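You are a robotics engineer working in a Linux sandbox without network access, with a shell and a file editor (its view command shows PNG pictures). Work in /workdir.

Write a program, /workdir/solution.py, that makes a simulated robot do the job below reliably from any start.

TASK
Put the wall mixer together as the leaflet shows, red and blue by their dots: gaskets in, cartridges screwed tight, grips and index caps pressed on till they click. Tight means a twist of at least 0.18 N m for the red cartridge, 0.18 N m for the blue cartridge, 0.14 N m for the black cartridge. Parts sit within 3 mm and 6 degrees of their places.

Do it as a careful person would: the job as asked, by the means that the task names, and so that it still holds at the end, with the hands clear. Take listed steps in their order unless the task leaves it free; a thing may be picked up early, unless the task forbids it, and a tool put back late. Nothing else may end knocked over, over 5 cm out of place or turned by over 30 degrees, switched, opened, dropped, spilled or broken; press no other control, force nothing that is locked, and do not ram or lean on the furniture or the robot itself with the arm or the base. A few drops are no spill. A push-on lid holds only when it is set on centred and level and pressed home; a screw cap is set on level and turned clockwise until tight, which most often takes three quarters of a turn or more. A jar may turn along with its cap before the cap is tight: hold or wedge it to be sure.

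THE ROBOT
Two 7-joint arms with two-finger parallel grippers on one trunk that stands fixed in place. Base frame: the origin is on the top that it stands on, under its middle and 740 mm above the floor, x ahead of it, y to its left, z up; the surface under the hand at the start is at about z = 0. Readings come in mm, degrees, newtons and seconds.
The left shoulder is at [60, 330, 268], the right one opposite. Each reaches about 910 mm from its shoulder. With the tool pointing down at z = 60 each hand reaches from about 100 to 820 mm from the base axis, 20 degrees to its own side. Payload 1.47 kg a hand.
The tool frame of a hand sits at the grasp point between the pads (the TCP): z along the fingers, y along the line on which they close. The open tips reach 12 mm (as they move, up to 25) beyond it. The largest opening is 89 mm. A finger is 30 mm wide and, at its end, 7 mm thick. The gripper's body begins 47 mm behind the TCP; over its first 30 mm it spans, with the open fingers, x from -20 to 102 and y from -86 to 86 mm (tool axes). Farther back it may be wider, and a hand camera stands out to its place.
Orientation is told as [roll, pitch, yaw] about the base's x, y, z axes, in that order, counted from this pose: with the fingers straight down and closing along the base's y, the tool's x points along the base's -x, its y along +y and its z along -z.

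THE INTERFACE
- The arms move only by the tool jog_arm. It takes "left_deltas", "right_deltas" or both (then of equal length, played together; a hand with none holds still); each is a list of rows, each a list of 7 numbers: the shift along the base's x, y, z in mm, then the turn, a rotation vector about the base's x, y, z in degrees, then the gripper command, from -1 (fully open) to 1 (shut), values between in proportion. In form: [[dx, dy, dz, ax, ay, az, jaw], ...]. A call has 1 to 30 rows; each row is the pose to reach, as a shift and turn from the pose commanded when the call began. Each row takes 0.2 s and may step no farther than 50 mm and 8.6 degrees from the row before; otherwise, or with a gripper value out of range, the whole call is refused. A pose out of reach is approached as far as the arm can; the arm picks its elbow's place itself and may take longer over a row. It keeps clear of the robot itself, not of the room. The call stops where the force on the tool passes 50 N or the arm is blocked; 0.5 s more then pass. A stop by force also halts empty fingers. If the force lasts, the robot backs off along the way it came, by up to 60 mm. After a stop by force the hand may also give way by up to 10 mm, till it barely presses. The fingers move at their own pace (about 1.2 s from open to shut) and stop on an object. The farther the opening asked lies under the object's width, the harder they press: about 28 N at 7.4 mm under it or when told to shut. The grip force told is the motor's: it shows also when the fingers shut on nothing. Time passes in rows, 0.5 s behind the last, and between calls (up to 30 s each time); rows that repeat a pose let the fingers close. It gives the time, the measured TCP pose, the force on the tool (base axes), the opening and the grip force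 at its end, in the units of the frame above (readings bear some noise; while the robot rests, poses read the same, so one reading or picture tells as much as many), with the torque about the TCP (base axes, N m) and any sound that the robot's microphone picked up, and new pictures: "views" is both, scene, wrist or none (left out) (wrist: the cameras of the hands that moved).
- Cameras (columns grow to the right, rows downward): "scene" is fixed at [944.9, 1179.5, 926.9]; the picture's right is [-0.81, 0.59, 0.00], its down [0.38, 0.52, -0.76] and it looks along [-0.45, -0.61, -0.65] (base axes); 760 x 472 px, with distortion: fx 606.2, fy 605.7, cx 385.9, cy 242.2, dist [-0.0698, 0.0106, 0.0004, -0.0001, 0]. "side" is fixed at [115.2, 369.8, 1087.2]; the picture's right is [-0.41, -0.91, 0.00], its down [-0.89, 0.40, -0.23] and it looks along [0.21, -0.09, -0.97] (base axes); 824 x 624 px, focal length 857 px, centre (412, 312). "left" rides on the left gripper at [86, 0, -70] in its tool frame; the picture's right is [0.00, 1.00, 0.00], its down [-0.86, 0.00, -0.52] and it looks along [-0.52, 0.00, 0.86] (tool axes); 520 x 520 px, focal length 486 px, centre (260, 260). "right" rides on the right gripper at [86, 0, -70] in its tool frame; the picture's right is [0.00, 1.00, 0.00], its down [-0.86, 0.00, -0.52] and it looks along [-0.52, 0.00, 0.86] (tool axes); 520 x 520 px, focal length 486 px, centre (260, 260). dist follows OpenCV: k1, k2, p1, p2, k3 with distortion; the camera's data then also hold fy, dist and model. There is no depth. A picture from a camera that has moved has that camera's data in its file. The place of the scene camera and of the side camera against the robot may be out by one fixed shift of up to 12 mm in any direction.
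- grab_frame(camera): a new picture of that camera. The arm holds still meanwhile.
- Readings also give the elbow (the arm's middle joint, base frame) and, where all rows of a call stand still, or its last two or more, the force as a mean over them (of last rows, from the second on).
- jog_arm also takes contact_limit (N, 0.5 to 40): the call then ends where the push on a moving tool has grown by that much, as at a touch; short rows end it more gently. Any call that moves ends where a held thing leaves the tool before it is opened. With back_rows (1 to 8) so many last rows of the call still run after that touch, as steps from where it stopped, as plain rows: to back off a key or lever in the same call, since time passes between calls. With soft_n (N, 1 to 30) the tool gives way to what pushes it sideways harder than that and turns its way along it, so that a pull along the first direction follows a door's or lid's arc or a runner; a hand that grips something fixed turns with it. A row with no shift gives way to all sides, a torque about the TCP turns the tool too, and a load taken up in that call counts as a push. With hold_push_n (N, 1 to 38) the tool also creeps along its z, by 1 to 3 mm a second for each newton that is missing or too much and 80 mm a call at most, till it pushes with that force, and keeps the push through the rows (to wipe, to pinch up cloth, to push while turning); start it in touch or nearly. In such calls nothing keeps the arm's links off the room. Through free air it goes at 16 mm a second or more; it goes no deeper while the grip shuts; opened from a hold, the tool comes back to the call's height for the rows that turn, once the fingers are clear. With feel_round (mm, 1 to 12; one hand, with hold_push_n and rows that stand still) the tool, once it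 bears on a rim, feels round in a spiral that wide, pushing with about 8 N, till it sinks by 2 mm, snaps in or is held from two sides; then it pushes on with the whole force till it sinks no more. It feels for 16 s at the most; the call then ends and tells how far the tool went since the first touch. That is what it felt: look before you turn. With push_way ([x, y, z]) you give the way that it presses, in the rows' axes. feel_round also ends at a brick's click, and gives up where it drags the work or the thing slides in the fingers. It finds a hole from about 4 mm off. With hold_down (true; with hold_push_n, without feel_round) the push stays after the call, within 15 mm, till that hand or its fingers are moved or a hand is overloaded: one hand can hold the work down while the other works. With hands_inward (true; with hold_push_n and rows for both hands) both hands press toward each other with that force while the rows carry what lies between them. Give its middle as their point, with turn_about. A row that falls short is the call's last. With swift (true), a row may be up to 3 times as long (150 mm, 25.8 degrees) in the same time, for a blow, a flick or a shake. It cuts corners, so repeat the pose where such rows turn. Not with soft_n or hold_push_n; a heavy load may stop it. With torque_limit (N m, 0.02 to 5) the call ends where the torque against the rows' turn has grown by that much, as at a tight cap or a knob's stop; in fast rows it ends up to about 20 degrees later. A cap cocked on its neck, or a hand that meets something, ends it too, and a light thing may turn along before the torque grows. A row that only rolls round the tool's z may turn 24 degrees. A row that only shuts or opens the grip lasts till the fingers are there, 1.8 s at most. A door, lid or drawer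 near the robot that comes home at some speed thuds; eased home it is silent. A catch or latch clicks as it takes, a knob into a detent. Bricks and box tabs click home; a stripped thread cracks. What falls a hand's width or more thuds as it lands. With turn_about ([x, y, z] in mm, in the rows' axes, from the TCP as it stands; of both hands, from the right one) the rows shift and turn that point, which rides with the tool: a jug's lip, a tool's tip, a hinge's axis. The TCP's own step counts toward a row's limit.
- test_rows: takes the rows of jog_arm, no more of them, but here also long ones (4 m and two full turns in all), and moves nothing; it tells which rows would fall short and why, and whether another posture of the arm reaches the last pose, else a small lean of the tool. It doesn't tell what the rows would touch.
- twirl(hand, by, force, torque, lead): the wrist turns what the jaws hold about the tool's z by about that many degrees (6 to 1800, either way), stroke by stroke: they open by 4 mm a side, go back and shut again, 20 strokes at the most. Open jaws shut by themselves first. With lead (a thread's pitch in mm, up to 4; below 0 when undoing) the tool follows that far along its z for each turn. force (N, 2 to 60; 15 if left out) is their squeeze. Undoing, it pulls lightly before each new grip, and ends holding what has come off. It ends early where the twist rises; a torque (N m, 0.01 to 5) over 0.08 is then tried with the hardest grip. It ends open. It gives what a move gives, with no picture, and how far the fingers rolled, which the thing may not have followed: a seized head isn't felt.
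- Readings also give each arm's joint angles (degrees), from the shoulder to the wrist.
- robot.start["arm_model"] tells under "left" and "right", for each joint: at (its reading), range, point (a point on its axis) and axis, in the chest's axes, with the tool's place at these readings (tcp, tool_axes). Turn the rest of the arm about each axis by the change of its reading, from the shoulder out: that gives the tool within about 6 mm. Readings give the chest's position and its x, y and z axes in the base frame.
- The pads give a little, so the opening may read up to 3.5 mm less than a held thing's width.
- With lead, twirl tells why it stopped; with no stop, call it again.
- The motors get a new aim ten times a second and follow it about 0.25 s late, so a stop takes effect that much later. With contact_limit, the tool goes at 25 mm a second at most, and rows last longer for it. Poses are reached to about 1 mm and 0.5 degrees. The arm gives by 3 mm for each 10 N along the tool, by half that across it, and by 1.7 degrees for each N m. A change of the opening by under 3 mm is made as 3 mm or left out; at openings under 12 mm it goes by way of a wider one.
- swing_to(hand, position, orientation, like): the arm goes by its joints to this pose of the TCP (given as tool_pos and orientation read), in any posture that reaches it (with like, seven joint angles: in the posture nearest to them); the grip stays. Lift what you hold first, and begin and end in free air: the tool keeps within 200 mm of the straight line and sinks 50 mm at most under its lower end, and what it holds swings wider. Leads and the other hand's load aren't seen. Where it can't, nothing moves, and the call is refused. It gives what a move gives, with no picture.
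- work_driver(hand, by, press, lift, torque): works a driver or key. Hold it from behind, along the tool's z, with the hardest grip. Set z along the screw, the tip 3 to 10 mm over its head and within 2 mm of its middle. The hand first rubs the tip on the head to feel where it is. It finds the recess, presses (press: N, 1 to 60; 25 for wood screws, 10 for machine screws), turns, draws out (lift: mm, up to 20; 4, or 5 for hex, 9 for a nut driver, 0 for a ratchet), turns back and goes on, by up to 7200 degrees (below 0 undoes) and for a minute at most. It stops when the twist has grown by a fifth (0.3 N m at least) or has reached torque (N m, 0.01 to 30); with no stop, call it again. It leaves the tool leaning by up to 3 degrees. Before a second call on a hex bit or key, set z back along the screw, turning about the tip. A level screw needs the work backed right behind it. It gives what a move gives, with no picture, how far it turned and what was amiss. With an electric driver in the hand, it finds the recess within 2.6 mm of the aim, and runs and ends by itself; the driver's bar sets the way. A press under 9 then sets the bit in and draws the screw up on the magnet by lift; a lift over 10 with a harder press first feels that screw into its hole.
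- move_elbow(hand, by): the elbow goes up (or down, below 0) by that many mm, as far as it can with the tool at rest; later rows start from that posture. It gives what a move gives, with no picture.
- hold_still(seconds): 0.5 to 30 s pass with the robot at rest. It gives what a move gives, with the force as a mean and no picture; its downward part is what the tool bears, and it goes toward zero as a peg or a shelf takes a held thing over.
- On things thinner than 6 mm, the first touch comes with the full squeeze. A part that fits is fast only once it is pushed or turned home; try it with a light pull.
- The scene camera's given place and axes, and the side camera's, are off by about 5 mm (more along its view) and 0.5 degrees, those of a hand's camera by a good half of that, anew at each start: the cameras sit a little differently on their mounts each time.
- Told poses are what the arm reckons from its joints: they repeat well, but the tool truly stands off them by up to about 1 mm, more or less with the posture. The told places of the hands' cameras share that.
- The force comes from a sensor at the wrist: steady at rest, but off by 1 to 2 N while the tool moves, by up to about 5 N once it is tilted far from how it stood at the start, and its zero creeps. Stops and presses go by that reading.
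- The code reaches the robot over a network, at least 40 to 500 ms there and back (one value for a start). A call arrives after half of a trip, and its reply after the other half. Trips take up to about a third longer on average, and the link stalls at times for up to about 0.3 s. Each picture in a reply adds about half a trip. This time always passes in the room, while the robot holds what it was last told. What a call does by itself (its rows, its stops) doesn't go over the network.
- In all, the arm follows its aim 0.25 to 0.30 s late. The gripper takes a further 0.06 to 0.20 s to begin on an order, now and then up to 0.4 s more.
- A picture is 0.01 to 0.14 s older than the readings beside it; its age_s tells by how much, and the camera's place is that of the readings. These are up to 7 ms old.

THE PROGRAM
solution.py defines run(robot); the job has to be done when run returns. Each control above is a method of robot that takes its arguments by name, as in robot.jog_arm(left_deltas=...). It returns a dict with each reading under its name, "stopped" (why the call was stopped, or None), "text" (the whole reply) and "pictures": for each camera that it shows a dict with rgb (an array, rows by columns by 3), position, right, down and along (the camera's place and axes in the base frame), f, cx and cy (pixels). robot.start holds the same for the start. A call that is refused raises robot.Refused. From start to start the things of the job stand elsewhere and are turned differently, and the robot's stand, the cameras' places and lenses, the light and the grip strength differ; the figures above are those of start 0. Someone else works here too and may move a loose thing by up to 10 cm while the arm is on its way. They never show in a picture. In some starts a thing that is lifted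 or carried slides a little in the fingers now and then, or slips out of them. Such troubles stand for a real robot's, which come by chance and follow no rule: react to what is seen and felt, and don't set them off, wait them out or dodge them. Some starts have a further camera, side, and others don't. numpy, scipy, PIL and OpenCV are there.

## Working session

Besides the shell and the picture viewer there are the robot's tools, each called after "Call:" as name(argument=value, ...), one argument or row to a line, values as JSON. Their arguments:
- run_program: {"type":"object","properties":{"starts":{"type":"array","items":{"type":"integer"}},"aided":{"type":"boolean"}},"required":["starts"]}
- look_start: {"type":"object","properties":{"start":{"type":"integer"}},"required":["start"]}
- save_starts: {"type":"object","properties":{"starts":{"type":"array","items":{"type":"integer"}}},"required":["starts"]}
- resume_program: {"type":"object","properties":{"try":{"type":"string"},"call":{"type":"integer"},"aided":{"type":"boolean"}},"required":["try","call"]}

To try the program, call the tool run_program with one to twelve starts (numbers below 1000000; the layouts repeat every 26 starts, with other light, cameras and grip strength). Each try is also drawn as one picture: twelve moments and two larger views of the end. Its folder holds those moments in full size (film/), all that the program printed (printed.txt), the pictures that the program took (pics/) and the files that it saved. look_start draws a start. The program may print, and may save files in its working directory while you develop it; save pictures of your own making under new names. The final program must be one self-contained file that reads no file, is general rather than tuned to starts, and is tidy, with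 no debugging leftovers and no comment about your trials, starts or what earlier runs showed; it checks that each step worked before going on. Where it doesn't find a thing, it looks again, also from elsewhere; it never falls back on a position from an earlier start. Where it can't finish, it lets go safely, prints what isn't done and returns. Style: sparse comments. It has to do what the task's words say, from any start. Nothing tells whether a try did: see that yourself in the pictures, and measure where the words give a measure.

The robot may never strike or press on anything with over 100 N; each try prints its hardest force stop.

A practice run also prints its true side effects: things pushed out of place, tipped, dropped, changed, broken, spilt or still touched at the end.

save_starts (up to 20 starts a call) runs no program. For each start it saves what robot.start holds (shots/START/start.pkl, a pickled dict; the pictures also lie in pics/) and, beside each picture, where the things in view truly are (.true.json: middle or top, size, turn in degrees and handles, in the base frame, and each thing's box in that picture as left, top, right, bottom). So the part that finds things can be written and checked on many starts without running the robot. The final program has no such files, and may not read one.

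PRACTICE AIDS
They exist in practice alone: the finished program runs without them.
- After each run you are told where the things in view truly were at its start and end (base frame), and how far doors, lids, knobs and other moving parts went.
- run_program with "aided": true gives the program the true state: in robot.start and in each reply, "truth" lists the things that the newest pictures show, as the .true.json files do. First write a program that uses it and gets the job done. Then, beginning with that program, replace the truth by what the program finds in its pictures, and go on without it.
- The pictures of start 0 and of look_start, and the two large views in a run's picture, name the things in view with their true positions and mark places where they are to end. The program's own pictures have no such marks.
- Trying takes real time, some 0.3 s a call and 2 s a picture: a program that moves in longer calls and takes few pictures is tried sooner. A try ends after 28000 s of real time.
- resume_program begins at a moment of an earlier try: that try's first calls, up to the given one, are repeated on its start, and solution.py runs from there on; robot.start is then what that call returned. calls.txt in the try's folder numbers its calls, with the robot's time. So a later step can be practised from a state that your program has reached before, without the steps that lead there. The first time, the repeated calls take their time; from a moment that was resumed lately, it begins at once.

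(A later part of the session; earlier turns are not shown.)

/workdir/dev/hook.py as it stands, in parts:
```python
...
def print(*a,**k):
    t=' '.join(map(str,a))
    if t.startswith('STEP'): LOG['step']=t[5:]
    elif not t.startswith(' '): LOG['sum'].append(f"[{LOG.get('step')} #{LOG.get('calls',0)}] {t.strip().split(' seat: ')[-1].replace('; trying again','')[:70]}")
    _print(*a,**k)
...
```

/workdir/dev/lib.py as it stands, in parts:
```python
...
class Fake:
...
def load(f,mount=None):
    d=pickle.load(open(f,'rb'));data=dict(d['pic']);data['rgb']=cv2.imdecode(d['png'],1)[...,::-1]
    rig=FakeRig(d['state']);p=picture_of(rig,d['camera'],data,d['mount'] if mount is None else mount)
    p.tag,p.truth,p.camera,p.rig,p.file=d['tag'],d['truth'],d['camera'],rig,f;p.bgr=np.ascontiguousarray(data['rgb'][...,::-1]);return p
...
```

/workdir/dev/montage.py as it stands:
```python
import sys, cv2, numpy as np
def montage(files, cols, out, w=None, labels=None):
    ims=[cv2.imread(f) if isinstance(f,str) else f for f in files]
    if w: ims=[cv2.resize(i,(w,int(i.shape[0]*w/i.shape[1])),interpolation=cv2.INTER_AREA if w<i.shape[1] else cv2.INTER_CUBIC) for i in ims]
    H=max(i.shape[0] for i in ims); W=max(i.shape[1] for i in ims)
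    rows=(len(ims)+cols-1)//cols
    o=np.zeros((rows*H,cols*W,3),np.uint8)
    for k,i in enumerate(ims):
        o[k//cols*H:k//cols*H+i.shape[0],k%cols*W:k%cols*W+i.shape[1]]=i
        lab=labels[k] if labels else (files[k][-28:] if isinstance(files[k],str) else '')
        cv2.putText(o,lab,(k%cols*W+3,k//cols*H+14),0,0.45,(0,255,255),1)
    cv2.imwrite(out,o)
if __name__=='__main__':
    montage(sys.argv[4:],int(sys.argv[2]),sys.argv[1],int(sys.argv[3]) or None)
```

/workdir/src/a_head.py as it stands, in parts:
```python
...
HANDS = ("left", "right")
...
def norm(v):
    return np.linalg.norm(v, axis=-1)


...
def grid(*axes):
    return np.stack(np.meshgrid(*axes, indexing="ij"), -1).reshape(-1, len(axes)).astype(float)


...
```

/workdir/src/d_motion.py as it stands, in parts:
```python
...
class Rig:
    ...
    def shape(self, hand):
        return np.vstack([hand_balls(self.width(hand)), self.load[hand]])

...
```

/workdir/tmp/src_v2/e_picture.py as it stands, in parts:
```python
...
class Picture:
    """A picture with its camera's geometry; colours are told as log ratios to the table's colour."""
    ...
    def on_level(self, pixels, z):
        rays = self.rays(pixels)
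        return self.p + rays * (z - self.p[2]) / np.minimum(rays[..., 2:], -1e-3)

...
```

```bash
cd /workdir && cat src/j_job.py; cat dev/lib.py | head -60
```

```text
# Assembly

STEPS = [(form, colour) for form, colours in (
    ("gasket", ("red", "blue")), ("cartridge", SEAT_X), ("sleeve", SEAT_X), ("grip", ("red",)),
    ("diverter grip", ("black",)), ("grip", ("blue",)), ("cap", ("red", "blue"))) for colour in colours]
# Height of each part's foot where it meets what is on the seat, below which it may be let go, and where it is home.
LEVELS = {"gasket": (99, 102, 96), "cartridge": (99, 94, 85.5), "sleeve": (138, 91.5, 88), "grip": (138, 131.5, 126.5),
          "diverter grip": (137, 130.5, 125.5), "cap": (157, 153.7, 150)}
PRESSED = ("grip", "diverter grip", "cap")
HOVER = 20


class Assembly(Handler):
    """Fits the parts to the mixer."""

    def choose(self, form, colour):
        loose = [p for p in self.table.parts if p.form == form and p.colour in ("", colour) and not p.fitted]
        if form == "grip":
            return max(loose, key=lambda p: p.redness * (1 if colour == "red" else -1))
        return min(loose, key=lambda p: p.centre is None)

    def seat(self, colour, z, hand=None):
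        return self.table.mixer_for.get(hand or self.hand, self.table.mixer).seat(colour, z)

    def seat_stances(self, hand, part, colour, centre=None):
        """Stances over the seat for a part held upright at this centre in the tool frame."""
        (entry, _, home), (height, rise, deepest) = LEVELS[part.form], PINCH[part.form]
        if centre is None:
            centre = (tip(2 * part.radius) + height + rise - deepest - part.length / 2) * Z
        R = pointing(np.arange(0, 360, 15))
        P = self.seat(colour, part.length / 2, hand) - R @ centre
        skip = ["mixer", part] + [p for p in self.table.parts if p.fitted == colour]
        shape = padded(hand_balls(2 * part.radius + 14), 4)
        return self.rig.postures(hand, P + (entry + HOVER) * Z, R, np.zeros(len(R)), shape, skip, [P + home * Z])

    def install(self, form, colour):
        table, trouble = self.table, None
        self.fitters = [hand for hand in table.hands if any(self.seat_stances(hand, self.choose(form, colour), colour))]
        if not self.fitters:
            raise Lost("no hand reaches the seat")
        for _ in range(28):
            part, self.rig.clicks = self.choose(form, colour), 0
            print("STEP", form, colour, _)
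            try:
                placed, trouble = self.recover(part, colour, trouble) if trouble else self.bring(part, colour), None
                if placed:
                    self.fasten(part, colour)
                    part.fitted = colour
                    table.put(part, table.mixer.seat(colour, LEVELS[form][2] + part.length / 2))
                    return
            except Failed as failure:
                print(f"{form}, {colour} seat: {failure}; trying again")
                trouble = failure
        raise Lost("too many tries have failed")

    def bring(self, part, colour):
        """Takes the part a stage nearer to its seat; tells whether it is now on it."""
        if part.trust < (SEEN if part.upright() else EXAMINED):
            self.table.seek(part)
        if len(part.missed) > 3 and self.nudge(part):
            return False
        purpose, grasp = self.approach(part)
        if not grasp or self.choose(part.form, colour) is not part:
            return False
        self.take(part, purpose, grasp)
        if purpose is FIT:
            self.place(part, colour)
        else:
            self.set_down()
        return purpose is FIT

    def place(self, part, colour):
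        def foot():
            p, R = rig.pose(hand)
            return (p + R @ self.centre)[2] - part.length / 2

        rig, hand, (entry, rest, home) = self.rig, self.hand, LEVELS[part.form]
        stance = rig.carry_to(self.seat_stances(hand, part, colour, self.centre))
        if not stance:
            raise Failed("there is no way to the seat")
        for again in (False, True):
            self.check_hold(look=again)
            p = self.seat(colour, part.length / 2) - stance.R @ self.centre
            if not rig.jog(hand, p + (entry + 5) * Z, step=3, contact_limit=4):
                rig.jog(hand, p + (home - 3) * Z, step=0.7 if part.form == "gasket" else 1.5, contact_limit=3)
            print("   FOOT %.1f" % foot())
            for radius in (3, 6):
                if part.form != "gasket" and (foot() > rest or (part.form in PRESSED and radius == 3)):
                    rig.jog(hand, rows=4, hold_push_n=16, feel_round=radius)
                    print("   FOOT %.1f" % foot())
            if foot() < rest or rig.clicks:
                self.let_go()
                return
            rig.jog(hand, stance.p, stance.R, step=4, contact_limit=15)
        raise Failed(f"the {part.name} does not go onto its seat")

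    def fasten(self, part, colour):
        """Brings the part home, with the open hand round it, and checks that it is there."""
        rig, hand, part.trust = self.rig, self.hand, GUESSED
        # Feeling round leaves the commanded pose unknown; after a free move it can be read off.
        self.back_off(4)
        rig.aim[hand] = rig.pose(hand)
        if part.form == "gasket":
            self.centre_gasket(part, colour)
        elif part.form == "cartridge":
            self.tighten(part, colour)
        else:
            self.touch_top(part, colour)
            if part.form in PRESSED and self.proud(part) > -3:
                self.press()
            proud = self.proud(part)
            rig.jog(hand, rig.aim[hand][0] + 60 * Z, step=15)
            if abs(proud) > 2.5 or (part.form in PRESSED and not rig.clicks):
                raise Failed(f"the {part.name} is not home")

    def touch_top(self, part, colour):
        rig, hand, opening = self.rig, self.hand, 28 if part.form == "sleeve" else 0
        top = self.seat(colour, LEVELS[part.form][2] + part.length + tip(opening))
        rig.jog(hand, at_height(rig.aim[hand][0], top[2] + 20), step=10)
        rig.jaws(hand, opening)
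        rig.jog(hand, top + 16 * Z)
        rig.jog(hand, top - 5 * Z, step=1.5, contact_limit=3)

    def proud(self, part):
        """How far the part under the fingertips stands over its home."""
        print("   TOP %.1f" % (self.rig.pose(self.hand)[0][2] - tip(self.rig.opening[self.hand]) - part.length - LEVELS[part.form][2]))
        return self.rig.pose(self.hand)[0][2] - tip(self.rig.opening[self.hand]) - part.length - LEVELS[part.form][2]

    def centre_gasket(self, part, colour):
        """Checks from two sides that the gasket lies round its collar, and else lifts it there."""
        rig, hand, home = self.rig, self.hand, self.seat(colour, LEVELS["gasket"][2] + part.length / 2)
        for tolerance in (1.5, 1.5, 1.8, 2.1, 2.4):
            self.back_off(70)
            pictures = self.eyes.snap(hand), self.eyes.look([hand], home, 180, 45, skip=[part, "mixer"])
            views = [picture.without((), True) for picture in pictures if picture]
            first = part.match(views[-1], home, [Z], 8)
            found = part.fit_freely(views, part.fit_freely(views, first))
            off = at_height(found.centre - home, 0)
            print("   SEATED %.2f %.2f" % (first.score, found.score), (found.centre - home).round(1), found.axis.round(2))
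            if first.score < 0.4:
                break
            if norm((found.centre - home) * [1, 1, 0.5]) < tolerance:
                return
            stances = sorted(self.seat_stances(hand, part, colour), key=lambda s: s.cost + 100 * abs(s.R[:, 1] @ unit(off)))
            if rig.go_first(stances, [part]):
                p = home + (tip(2 * part.radius) - 1.5) * Z
                rig.jog(hand, p + off + 15 * Z)
                rig.jog(hand, p + off, step=2, contact_limit=3)
                self.pinch_lightly(2 * part.radius)
                for shift in (off + 7 * Z, 7 * Z, 0):
                    rig.jog(hand, p + shift, step=1, contact_limit=3)
                rig.jaws(hand, 2 * part.radius + 14)
        raise Failed("the gasket does not lie on its seat")

    def tighten(self, part, colour):
        """Screws the cartridge in till it is both tight and down, if need be from another posture."""
        rig, hand, opening, proud = self.rig, self.hand, 2 * part.radius + 14, 6
        for tolerance in (1.5, 3, 3, 3):
            rig.jog(hand, self.seat(colour, 103 + proud + tip(26)), step=4, contact_limit=5)
            strokes = (rig.call("twirl", hand=hand, by=1800, force=15, torque=0.35, lead=1.8) for _ in range(3))
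            stopped = next((reply["stopped"] for reply in strokes if reply["stopped"]), "")
            rig.aim[hand], posture = rig.pose(hand), rig.joints(hand)
            rig.jaws(hand, opening)
            self.touch_top(part, colour)
            proud = self.proud(part)
            rig.jog(hand, rig.aim[hand][0] + 40 * Z, step=15)
            if "torque asked for" in stopped and abs(proud) < tolerance:
                return
            if not -3 < proud < 9:
                raise Failed(f"the {part.name} is not in its thread")
            rig.jaws(hand, opening)
            stances = [s for s in self.seat_stances(hand, part, colour) if np.abs(s.q - posture).max() > 30]
            rig.go_first(sorted(stances, key=lambda s: np.abs(s.q[2::2]).sum()), [part])
        raise Lost(f"the {part.name} does not screw home")

    def press(self):
        rig, hand = self.rig, self.hand
        for _ in range(3):
            rig.jog(hand, rows=12, hold_push_n=38, soft_n=3)
            if rig.clicks:
                return
            rig.jog(hand, rig.pose(hand)[0] + 5 * Z)
            rig.jog(hand, rig.aim[hand][0] - 25 * Z, step=1, contact_limit=40)

    def shows_on_seat(self, part, colour, picture, heights):
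        view = picture.without((), True)
        home = self.seat(colour, LEVELS[part.form][2] + part.length / 2)
        first = max((part.match(view, home + height * Z, [Z], 2) for height in heights), key=lambda s: s.score)
        fitted = part.fit_freely([view], first)
        print("   SEATED %.2f %.2f" % (first.score, fitted.score), (fitted.centre - home).round(1))
        return first.score > (0.45 if part.form in ("gasket", "cap") else 0.3) and fitted.score > 0.6

    def recover(self, part, colour, trouble):
        """Frees the hand after a failure; tells whether the part has slipped right onto its seat."""
        rig, table = self.rig, self.table
        if self.part and isinstance(trouble, Slipped):
            self.let_go()
            fall = part.centre - np.arange(0, part.centre[2], 2)[:, None] * Z
            landed = np.minimum(rig.space.distance(fall, [part]), fall[:, 2]) < min(part.radius, part.length / 2) + 2
            table.put(part, fall[landed.argmax()], Z, GUESSED)
            if norm((part.centre - self.seat(colour, 0))[:2]) < 20 and rig.go_first(self.seat_stances(self.hand, part, colour), [part]):
                entry, _, home = LEVELS[part.form]
                rig.jaws(self.hand, 2 * part.radius + 14)
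                self.back_off(30)
                return self.shows_on_seat(part, colour, self.eyes.snap(self.hand), np.arange(0, min(entry - home, 12), 2))
        caught = self.back_off(40)
        if self.part and caught:
            self.let_go()
            self.back_off()
        elif self.part:
            self.set_down()
        return False

    def withdraw(self):
        """Lowers anything still held onto what lies below, and takes both hands out of the way."""
        rig = self.rig
        with contextlib.suppress(Failed):
            if self.part:
                rig.jog(self.hand, at_height(rig.aim[self.hand][0], 0), step=4, contact_limit=4)
                self.let_go()
                self.back_off()
        for hand in HANDS:
            with contextlib.suppress(Failed):
                rig.park(hand)


def run(robot):
    parts = [Part(form, colour if form in ("cartridge", "diverter grip", "cap") else "") for form, colour in STEPS]
    table, left = Table(Rig(robot), parts), list(STEPS)
    assembly = Assembly(table)
    try:
        table.explore()
        while left:
            assembly.install(*left[0])
            left.pop(0)
    except (Failed, Lost) as reason:
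        print(f"Stopped: {reason}. Not done: " + ", ".join(f"{form} on the {colour} seat" for form, colour in left))
    assembly.withdraw()
import glob,pickle,sys,time,json,os
from montage import montage
for _f in sorted(glob.glob('/workdir/src/*.py')): exec(compile(open(_f).read(),_f,'exec'))
np.set_printoptions(precision=2,suppress=True,linewidth=170)
class Fake:
    class Refused(Exception): pass
    def __init__(s,n): s.start=pickle.load(open(f'/workdir/shots/{n}/start.pkl','rb'))
class FakeRig(Rig):
    def __init__(s,state):
        s.now=state
        if not hasattr(FakeRig,'A'): FakeRig.A=Rig(Fake(0)).arms
        s.arms=FakeRig.A;s.space=Space(s.arms.values())
def load(f,mount=None):
    d=pickle.load(open(f,'rb'));data=dict(d['pic']);data['rgb']=cv2.imdecode(d['png'],1)[...,::-1]
    rig=FakeRig(d['state']);p=picture_of(rig,d['camera'],data,d['mount'] if mount is None else mount)
    p.tag,p.truth,p.camera,p.rig,p.file=d['tag'],d['truth'],d['camera'],rig,f;p.bgr=np.ascontiguousarray(data['rgb'][...,::-1]);return p
def tagof(f): return pickle.load(open(f,'rb'))['tag']
def dataset(tags=None,dirs=None):
    C=pickle.load(open('/workdir/tmp/cal.pkl','rb'))
    for d,(mount,m,cam) in C.items():
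        if dirs and not any(d.endswith(str(x)) for x in dirs): continue
        for f in sorted(glob.glob('/workdir/'+d+'/x_*.pkl'))[4:]:
            t=tagof(f)
            if tags is None or tags(t):
                p=load(f,mount);p.mixer=Mixer(*m);p.name=d[-2:]+'/'+f[-6:-4];yield p
def part_of(name):
    w=name.split()
    if 'gasket' in name: return Part('gasket')
    if 'sleeve' in name: return Part('sleeve')
    if name.endswith('cartridge'): return Part('cartridge',w[0])
    if 'banded' in name: return Part('grip',w[0])
    if 'diverter' in name: return Part('diverter grip','black')
    if 'cap' in name: return Part('cap',w[0])
def true_pose(t):
    a=turn(Z,t['yaw'])@turn(Y,t['tilt'])@Z
    return np.array(t['centre'],float),a
def overlay(p,part,s,half=90,zoom=3):
    c=np.int32(p.project(s.centre));im=cv2.copyMakeBorder(p.bgr,half,half,half,half,0)
    c=np.clip(c,0,519);im=im[c[1]:c[1]+2*half,c[0]:c[0]+2*half];im=cv2.resize(np.uint8(np.clip(im*1.4,0,255)),None,fx=zoom,fy=zoom,interpolation=cv2.INTER_CUBIC)
    T=lambda px:tuple(np.int32((px-c+half+.5)*zoom))
    for q in p.project(part.outline(s.centre,s.axis,p)[0]): cv2.circle(im,T(q),1,(0,255,0),-1)
    return im
def table_from(truth,mixer,rig):
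    T=Table.__new__(Table);T.rig,T.mixer,T.block,T.parts=rig,mixer,None,[];S=rig.space.solids;S['mixer']=mixer.solids()
    for t in truth:
        pl=Place(*t['centre'][:2],t['yaw'])
        if 'leaflet' in t['name']: S['leaflet']=leaflet_solids(pl)
        elif 'block' in t['name']: T.block=pl;S['block']=block_solids(pl)
        elif 'elbow' in t['name']: S['clutter']=[cylinder(pl.p,Z,65,50,8)]
        else: p=part_of(t['name']);p.t=t;T.parts.append(p);T.put(p,*true_pose(t))
    return T
RUNS={0:'022_start0',**{n:f'026_start{n}' for n in range(1,9)},**{n:f'027_start{n}' for n in range(9,16)}}
def surveyed(n,run=None):
    """the Table as explore leaves it, from recorded pictures"""
    f=f'/workdir/tmp/survey_{run or n}.pkl'
    rig=Rig(Fake(n%26 if n%26<16 else 0));T=Table(rig,[Part(form, colour if form in ("cartridge", "diverter grip", "cap") else "") for form, colour in STEPS])
    if not os.path.exists(f):
        fs=sorted(glob.glob(f'/workdir/runs/{run or RUNS[n]}/x_*.pkl'))[:22]
        D=[pickle.load(open(x,'rb')) for x in fs];last=next(d for d in D if np.any(d['mount']))
        T.mixer=Mixer(*last['mixer']);S=rig.space.solids;S['mixer']=T.mixer.solids()
```

```bash
cd /workdir && ls shots; df -h . | tail -1; du -sh runs shots
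```

```text
0
1
10
11
12
13
14
15
2
3
4
5
6
7
8
9
/dev/vda        252G  5.8G   76G   8% /
4.3G	runs
96M	shots
```

Call:
save_starts(
  starts=[2600,2601,2602,2603,2604,2605,2606,2607,2608,2609,2610,2611,2612,2613,2614,2615,53,2626,2627,2628],
)

```text
shots/2600: start.pkl, pics/000_scene.true.json, pics/000_right.true.json, pics/000_left.true.json, pics/000_side.true.json
shots/2601: start.pkl, pics/000_scene.true.json, pics/000_right.true.json, pics/000_left.true.json, pics/000_side.true.json
shots/2602: start.pkl, pics/000_scene.true.json, pics/000_right.true.json, pics/000_left.true.json, pics/000_side.true.json
shots/2603: start.pkl, pics/000_scene.true.json, pics/000_right.true.json, pics/000_left.true.json, pics/000_side.true.json
shots/2604: start.pkl, pics/000_scene.true.json, pics/000_right.true.json, pics/000_left.true.json, pics/000_side.true.json
shots/2605: start.pkl, pics/000_scene.true.json, pics/000_right.true.json, pics/000_left.true.json, pics/000_side.true.json
shots/2606: start.pkl, pics/000_scene.true.json, pics/000_right.true.json, pics/000_left.true.json, pics/000_side.true.json
shots/2607: start.pkl, pics/000_scene.true.json, pics/000_right.true.json, pics/000_left.true.json, pics/000_side.true.json
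shots/2608: start.pkl, pics/000_scene.true.json, pics/000_right.true.json, pics/000_left.true.json, pics/000_side.true.json
shots/2609: start.pkl, pics/000_scene.true.json, pics/000_right.true.json, pics/000_left.true.json, pics/000_side.true.json
shots/2610: start.pkl, pics/000_scene.true.json, pics/000_right.true.json, pics/000_left.true.json, pics/000_side.true.json
shots/2611: start.pkl, pics/000_scene.true.json, pics/000_right.true.json, pics/000_left.true.json, pics/000_side.true.json
shots/2612: start.pkl, pics/000_scene.true.json, pics/000_right.true.json, pics/000_left.true.json, pics/000_side.true.json
shots/2613: start.pkl, pics/000_scene.true.json, pics/000_right.true.json, pics/000_left.true.json, pics/000_side.true.json
shots/2614: start.pkl, pics/000_scene.true.json, pics/000_right.true.json, pics/000_left.true.json, pics/000_side.true.json
shots/2615: start.pkl, pics/000_scene.true.json, pics/000_right.true.json, pics/000_left.true.json, pics/000_side.true.json
shots/53: start.pkl, pics/000_scene.true.json, pics/000_right.true.json, pics/000_left.true.json, pics/000_side.true.json
shots/2626: start.pkl, pics/000_scene.true.json, pics/000_right.true.json, pics/000_left.true.json, pics/000_side.true.json
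shots/2627: start.pkl, pics/000_scene.true.json, pics/000_right.true.json, pics/000_left.true.json, pics/000_side.true.json
shots/2628: start.pkl, pics/000_scene.true.json, pics/000_right.true.json, pics/000_left.true.json, pics/000_side.true.json
```

Call:
save_starts(
  starts=[2629,2630,2631,2632,2633,2634,2635,2636,2637,2638,2639,2640,2641,2652,2653,2654,2655,2656,2657,2658],
)

```text
shots/2629: start.pkl, pics/000_scene.true.json, pics/000_right.true.json, pics/000_left.true.json, pics/000_side.true.json
shots/2630: start.pkl, pics/000_scene.true.json, pics/000_right.true.json, pics/000_left.true.json, pics/000_side.true.json
shots/2631: start.pkl, pics/000_scene.true.json, pics/000_right.true.json, pics/000_left.true.json, pics/000_side.true.json
shots/2632: start.pkl, pics/000_scene.true.json, pics/000_right.true.json, pics/000_left.true.json, pics/000_side.true.json
shots/2633: start.pkl, pics/000_scene.true.json, pics/000_right.true.json, pics/000_left.true.json, pics/000_side.true.json
shots/2634: start.pkl, pics/000_scene.true.json, pics/000_right.true.json, pics/000_left.true.json, pics/000_side.true.json
shots/2635: start.pkl, pics/000_scene.true.json, pics/000_right.true.json, pics/000_left.true.json, pics/000_side.true.json
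shots/2636: start.pkl, pics/000_scene.true.json, pics/000_right.true.json, pics/000_left.true.json, pics/000_side.true.json
shots/2637: start.pkl, pics/000_scene.true.json, pics/000_right.true.json, pics/000_left.true.json, pics/000_side.true.json
shots/2638: start.pkl, pics/000_scene.true.json, pics/000_right.true.json, pics/000_left.true.json, pics/000_side.true.json
shots/2639: start.pkl, pics/000_scene.true.json, pics/000_right.true.json, pics/000_left.true.json, pics/000_side.true.json
shots/2640: start.pkl, pics/000_scene.true.json, pics/000_right.true.json, pics/000_left.true.json, pics/000_side.true.json
shots/2641: start.pkl, pics/000_scene.true.json, pics/000_right.true.json, pics/000_left.true.json, pics/000_side.true.json
shots/2652: start.pkl, pics/000_scene.true.json, pics/000_right.true.json, pics/000_left.true.json, pics/000_side.true.json
shots/2653: start.pkl, pics/000_scene.true.json, pics/000_right.true.json, pics/000_left.true.json, pics/000_side.true.json
shots/2654: start.pkl, pics/000_scene.true.json, pics/000_right.true.json, pics/000_left.true.json, pics/000_side.true.json
shots/2655: start.pkl, pics/000_scene.true.json, pics/000_right.true.json, pics/000_left.true.json, pics/000_side.true.json
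shots/2656: start.pkl, pics/000_scene.true.json, pics/000_right.true.json, pics/000_left.true.json, pics/000_side.true.json
shots/2657: start.pkl, pics/000_scene.true.json, pics/000_right.true.json, pics/000_left.true.json, pics/000_side.true.json
shots/2658: start.pkl, pics/000_scene.true.json, pics/000_right.true.json, pics/000_left.true.json, pics/000_side.true.json
```

Call:
save_starts(
  starts=[2659,2660,2661,2662,2663,2664,2665,2666,2667,2678,2679,2680,2681,2682,2683,2684,2685,2686,2687,2688],
)

```text
shots/2659: start.pkl, pics/000_scene.true.json, pics/000_right.true.json, pics/000_left.true.json, pics/000_side.true.json
shots/2660: start.pkl, pics/000_scene.true.json, pics/000_right.true.json, pics/000_left.true.json, pics/000_side.true.json
shots/2661: start.pkl, pics/000_scene.true.json, pics/000_right.true.json, pics/000_left.true.json, pics/000_side.true.json
shots/2662: start.pkl, pics/000_scene.true.json, pics/000_right.true.json, pics/000_left.true.json, pics/000_side.true.json
shots/2663: start.pkl, pics/000_scene.true.json, pics/000_right.true.json, pics/000_left.true.json, pics/000_side.true.json
shots/2664: start.pkl, pics/000_scene.true.json, pics/000_right.true.json, pics/000_left.true.json, pics/000_side.true.json
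shots/2665: start.pkl, pics/000_scene.true.json, pics/000_right.true.json, pics/000_left.true.json, pics/000_side.true.json
shots/2666: start.pkl, pics/000_scene.true.json, pics/000_right.true.json, pics/000_left.true.json, pics/000_side.true.json
shots/2667: start.pkl, pics/000_scene.true.json, pics/000_right.true.json, pics/000_left.true.json, pics/000_side.true.json
shots/2678: start.pkl, pics/000_scene.true.json, pics/000_right.true.json, pics/000_left.true.json, pics/000_side.true.json
shots/2679: start.pkl, pics/000_scene.true.json, pics/000_right.true.json, pics/000_left.true.json, pics/000_side.true.json
shots/2680: start.pkl, pics/000_scene.true.json, pics/000_right.true.json, pics/000_left.true.json, pics/000_side.true.json
shots/2681: start.pkl, pics/000_scene.true.json, pics/000_right.true.json, pics/000_left.true.json, pics/000_side.true.json
shots/2682: start.pkl, pics/000_scene.true.json, pics/000_right.true.json, pics/000_left.true.json, pics/000_side.true.json
shots/2683: start.pkl, pics/000_scene.true.json, pics/000_right.true.json, pics/000_left.true.json, pics/000_side.true.json
shots/2684: start.pkl, pics/000_scene.true.json, pics/000_right.true.json, pics/000_left.true.json, pics/000_side.true.json
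shots/2685: start.pkl, pics/000_scene.true.json, pics/000_right.true.json, pics/000_left.true.json, pics/000_side.true.json
shots/2686: start.pkl, pics/000_scene.true.json, pics/000_right.true.json, pics/000_left.true.json, pics/000_side.true.json
shots/2687: start.pkl, pics/000_scene.true.json, pics/000_right.true.json, pics/000_left.true.json, pics/000_side.true.json
shots/2688: start.pkl, pics/000_scene.true.json, pics/000_right.true.json, pics/000_left.true.json, pics/000_side.true.json
```

```bash
cd /workdir && cat > dev/t_brown.py <<'E'
from lib import *
ims=[]
for n in sorted(int(x) for x in os.listdir('/workdir/shots')):
    s=Fake(n).start;p=Picture(s['pictures']['scene'])
    tr=json.load(open(f'/workdir/shots/{n}/pics/000_scene.true.json'))
    tone=p.tone+p.brown
    px=grid(np.arange(0,tone.shape[1],4),np.arange(0,tone.shape[0],4))
    P=p.on_level(px,0);mid=p.on_level(p.middle,0)
    near=norm(P-mid)<450
    smp=tone[px[near,1].astype(int),px[near,0].astype(int)]
    print(n,p.brown,np.median(smp,0),mid.round(),'BAD' if np.abs(p.brown-np.median(smp,0))[:2].max()>0.04 else '',[Picture(s['pictures'][h]).brown for h in HANDS if np.abs(np.diff(Picture(s['pictures'][h]).brown[:2])-0.08)>0.1]) if np.abs(p.brown-np.median(smp,0))[:2].max()>0.025 or n%10==0 else 0
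    if n>=2600 and len(ims)<30: ims.append(np.ascontiguousarray(s['pictures']['scene']['rgb'][...,::-1]))
montage(ims,6,'/workdir/tmp/m.png',300)
E
./py dev/t_brown.py
```

```text
0 [0.32 0.41 4.28] [0.3  0.41 4.4 ] [295. 297.   0.]  []
1 [0.28 0.35 4.39] [0.24 0.31 4.59] [ 224. -318.    0.] BAD []
3 [0.27 0.41 4.25] [0.21 0.36 4.4 ] [ 275. -245.   -0.] BAD []
5 [0.3  0.31 4.42] [0.25 0.25 4.47] [453. 244.   0.] BAD []
7 [0.33 0.39 4.26] [0.29 0.39 4.41] [318. 417.   0.]  []
10 [0.31 0.36 4.29] [0.25 0.34 4.53] [246. 308.   0.] BAD []
11 [0.27 0.35 4.31] [0.24 0.34 4.44] [332. 347.   0.]  []
12 [0.27 0.39 4.22] [0.23 0.38 4.39] [287. 342.   0.] BAD []
15 [0.34 0.44 4.44] [0.31 0.42 4.47] [287. 255.   0.]  []
53 [0.15 0.45 4.86] [0.23 0.34 4.57] [ 155. -338.    0.] BAD []
2600 [0.21 0.25 4.38] [0.19 0.25 4.37] [308. 313.  -0.]  []
2601 [0.16 0.43 4.75] [0.23 0.34 4.42] [ 151. -455.    0.] BAD []
2602 [0.27 0.36 4.4 ] [0.24 0.35 4.49] [ 397. -155.    0.]  []
2603 [0.31 0.41 4.17] [0.2  0.25 4.58] [ 101. -377.    0.] BAD []
2605 [0.31 0.42 4.19] [0.26 0.4  4.43] [298. 367.   0.] BAD []
2606 [0.28 0.3  4.47] [0.25 0.28 4.58] [ 178. -392.    0.]  []
2607 [0.35 0.43 4.41] [0.32 0.43 4.53] [330. 383.  -0.]  []
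2608 [0.27 0.35 4.25] [0.21 0.28 4.41] [412. 405.   0.] BAD []
2609 [0.31 0.38 4.26] [0.25 0.37 4.35] [  77. -479.    0.] BAD []
2610 [0.28 0.31 4.26] [0.24 0.27 4.44] [240. 301.   0.] BAD []
2611 [0.3  0.4  4.48] [0.26 0.39 4.64] [341. 369.   0.] BAD []
2612 [0.26 0.31 4.35] [0.23 0.3  4.47] [349. 353.   0.]  []
2613 [0.22 0.27 4.55] [0.19 0.27 4.66] [ 126. -326.    0.]  []
2626 [0.36 0.41 4.45] [0.33 0.41 4.49] [296. 339.   0.]  []
2627 [0.34 0.42 4.4 ] [0.3  0.37 4.48] [ 342. -305.    0.] BAD []
2629 [0.27 0.29 4.58] [0.23 0.27 4.74] [ 126. -393.    0.] BAD []
2630 [0.27 0.28 4.4 ] [0.25 0.28 4.42] [288. 398.   0.]  []
2633 [0.19 0.4  4.67] [0.25 0.3  4.48] [315. 446.   0.] BAD []
2635 [0.31 0.28 4.65] [0.28 0.26 4.78] [ 140. -452.    0.]  []
2637 [0.36 0.37 4.29] [0.33 0.36 4.48] [342. 348.  -0.]  []
2638 [0.32 0.38 4.43] [0.29 0.37 4.52] [298. 257.   0.]  []
2639 [0.3  0.31 4.49] [0.24 0.28 4.62] [ 125. -337.   -0.] BAD []
2640 [0.29 0.4  4.42] [0.27 0.37 4.48] [389. 264.   0.]  []
2652 [0.33 0.4  4.34] [0.3  0.39 4.44] [306. 351.   0.]  []
2653 [0.24 0.46 4.63] [0.31 0.35 4.42] [ 192. -341.    0.] BAD []
2655 [0.26 0.37 4.19] [0.18 0.25 4.5 ] [ 109. -365.    0.] BAD []
2656 [0.32 0.41 4.19] [0.29 0.41 4.28] [207. 213.   0.]  []
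2658 [0.27 0.31 4.35] [0.24 0.27 4.4 ] [ 202. -396.    0.]  []
2659 [0.35 0.36 4.22] [0.31 0.34 4.39] [322. 403.  -0.]  []
2660 [0.32 0.38 4.49] [0.3  0.38 4.53] [314. 331.   0.]  []
2661 [0.24 0.26 4.36] [0.21 0.25 4.47] [ 142. -435.    0.]  []
2663 [0.32 0.36 4.3 ] [0.29 0.35 4.41] [320. 322.   0.]  []
2664 [0.3  0.37 4.21] [0.27 0.36 4.34] [240. 368.   0.]  []
2665 [0.32 0.28 4.68] [0.3  0.28 4.77] [ 130. -349.    0.]  []
2678 [0.33 0.36 4.31] [0.31 0.36 4.37] [292. 305.   0.]  []
2679 [0.22 0.3  4.52] [0.2  0.28 4.62] [ 175. -425.    0.]  []
2680 [0.28 0.34 4.36] [0.27 0.34 4.34] [ 269. -184.    0.]  [array([0.17, 0.42, 4.82], dtype=float32)]
2681 [0.26 0.34 4.23] [0.21 0.33 4.41] [  96. -316.    0.] BAD []
2682 [0.12 0.39 4.72] [0.18 0.26 4.59] [222. 353.   0.] BAD []
2684 [0.21 0.28 4.59] [0.18 0.27 4.69] [ 160. -391.    0.]  []
2687 [0.26 0.26 4.36] [0.21 0.24 4.5 ] [ 177. -416.    0.] BAD []
```

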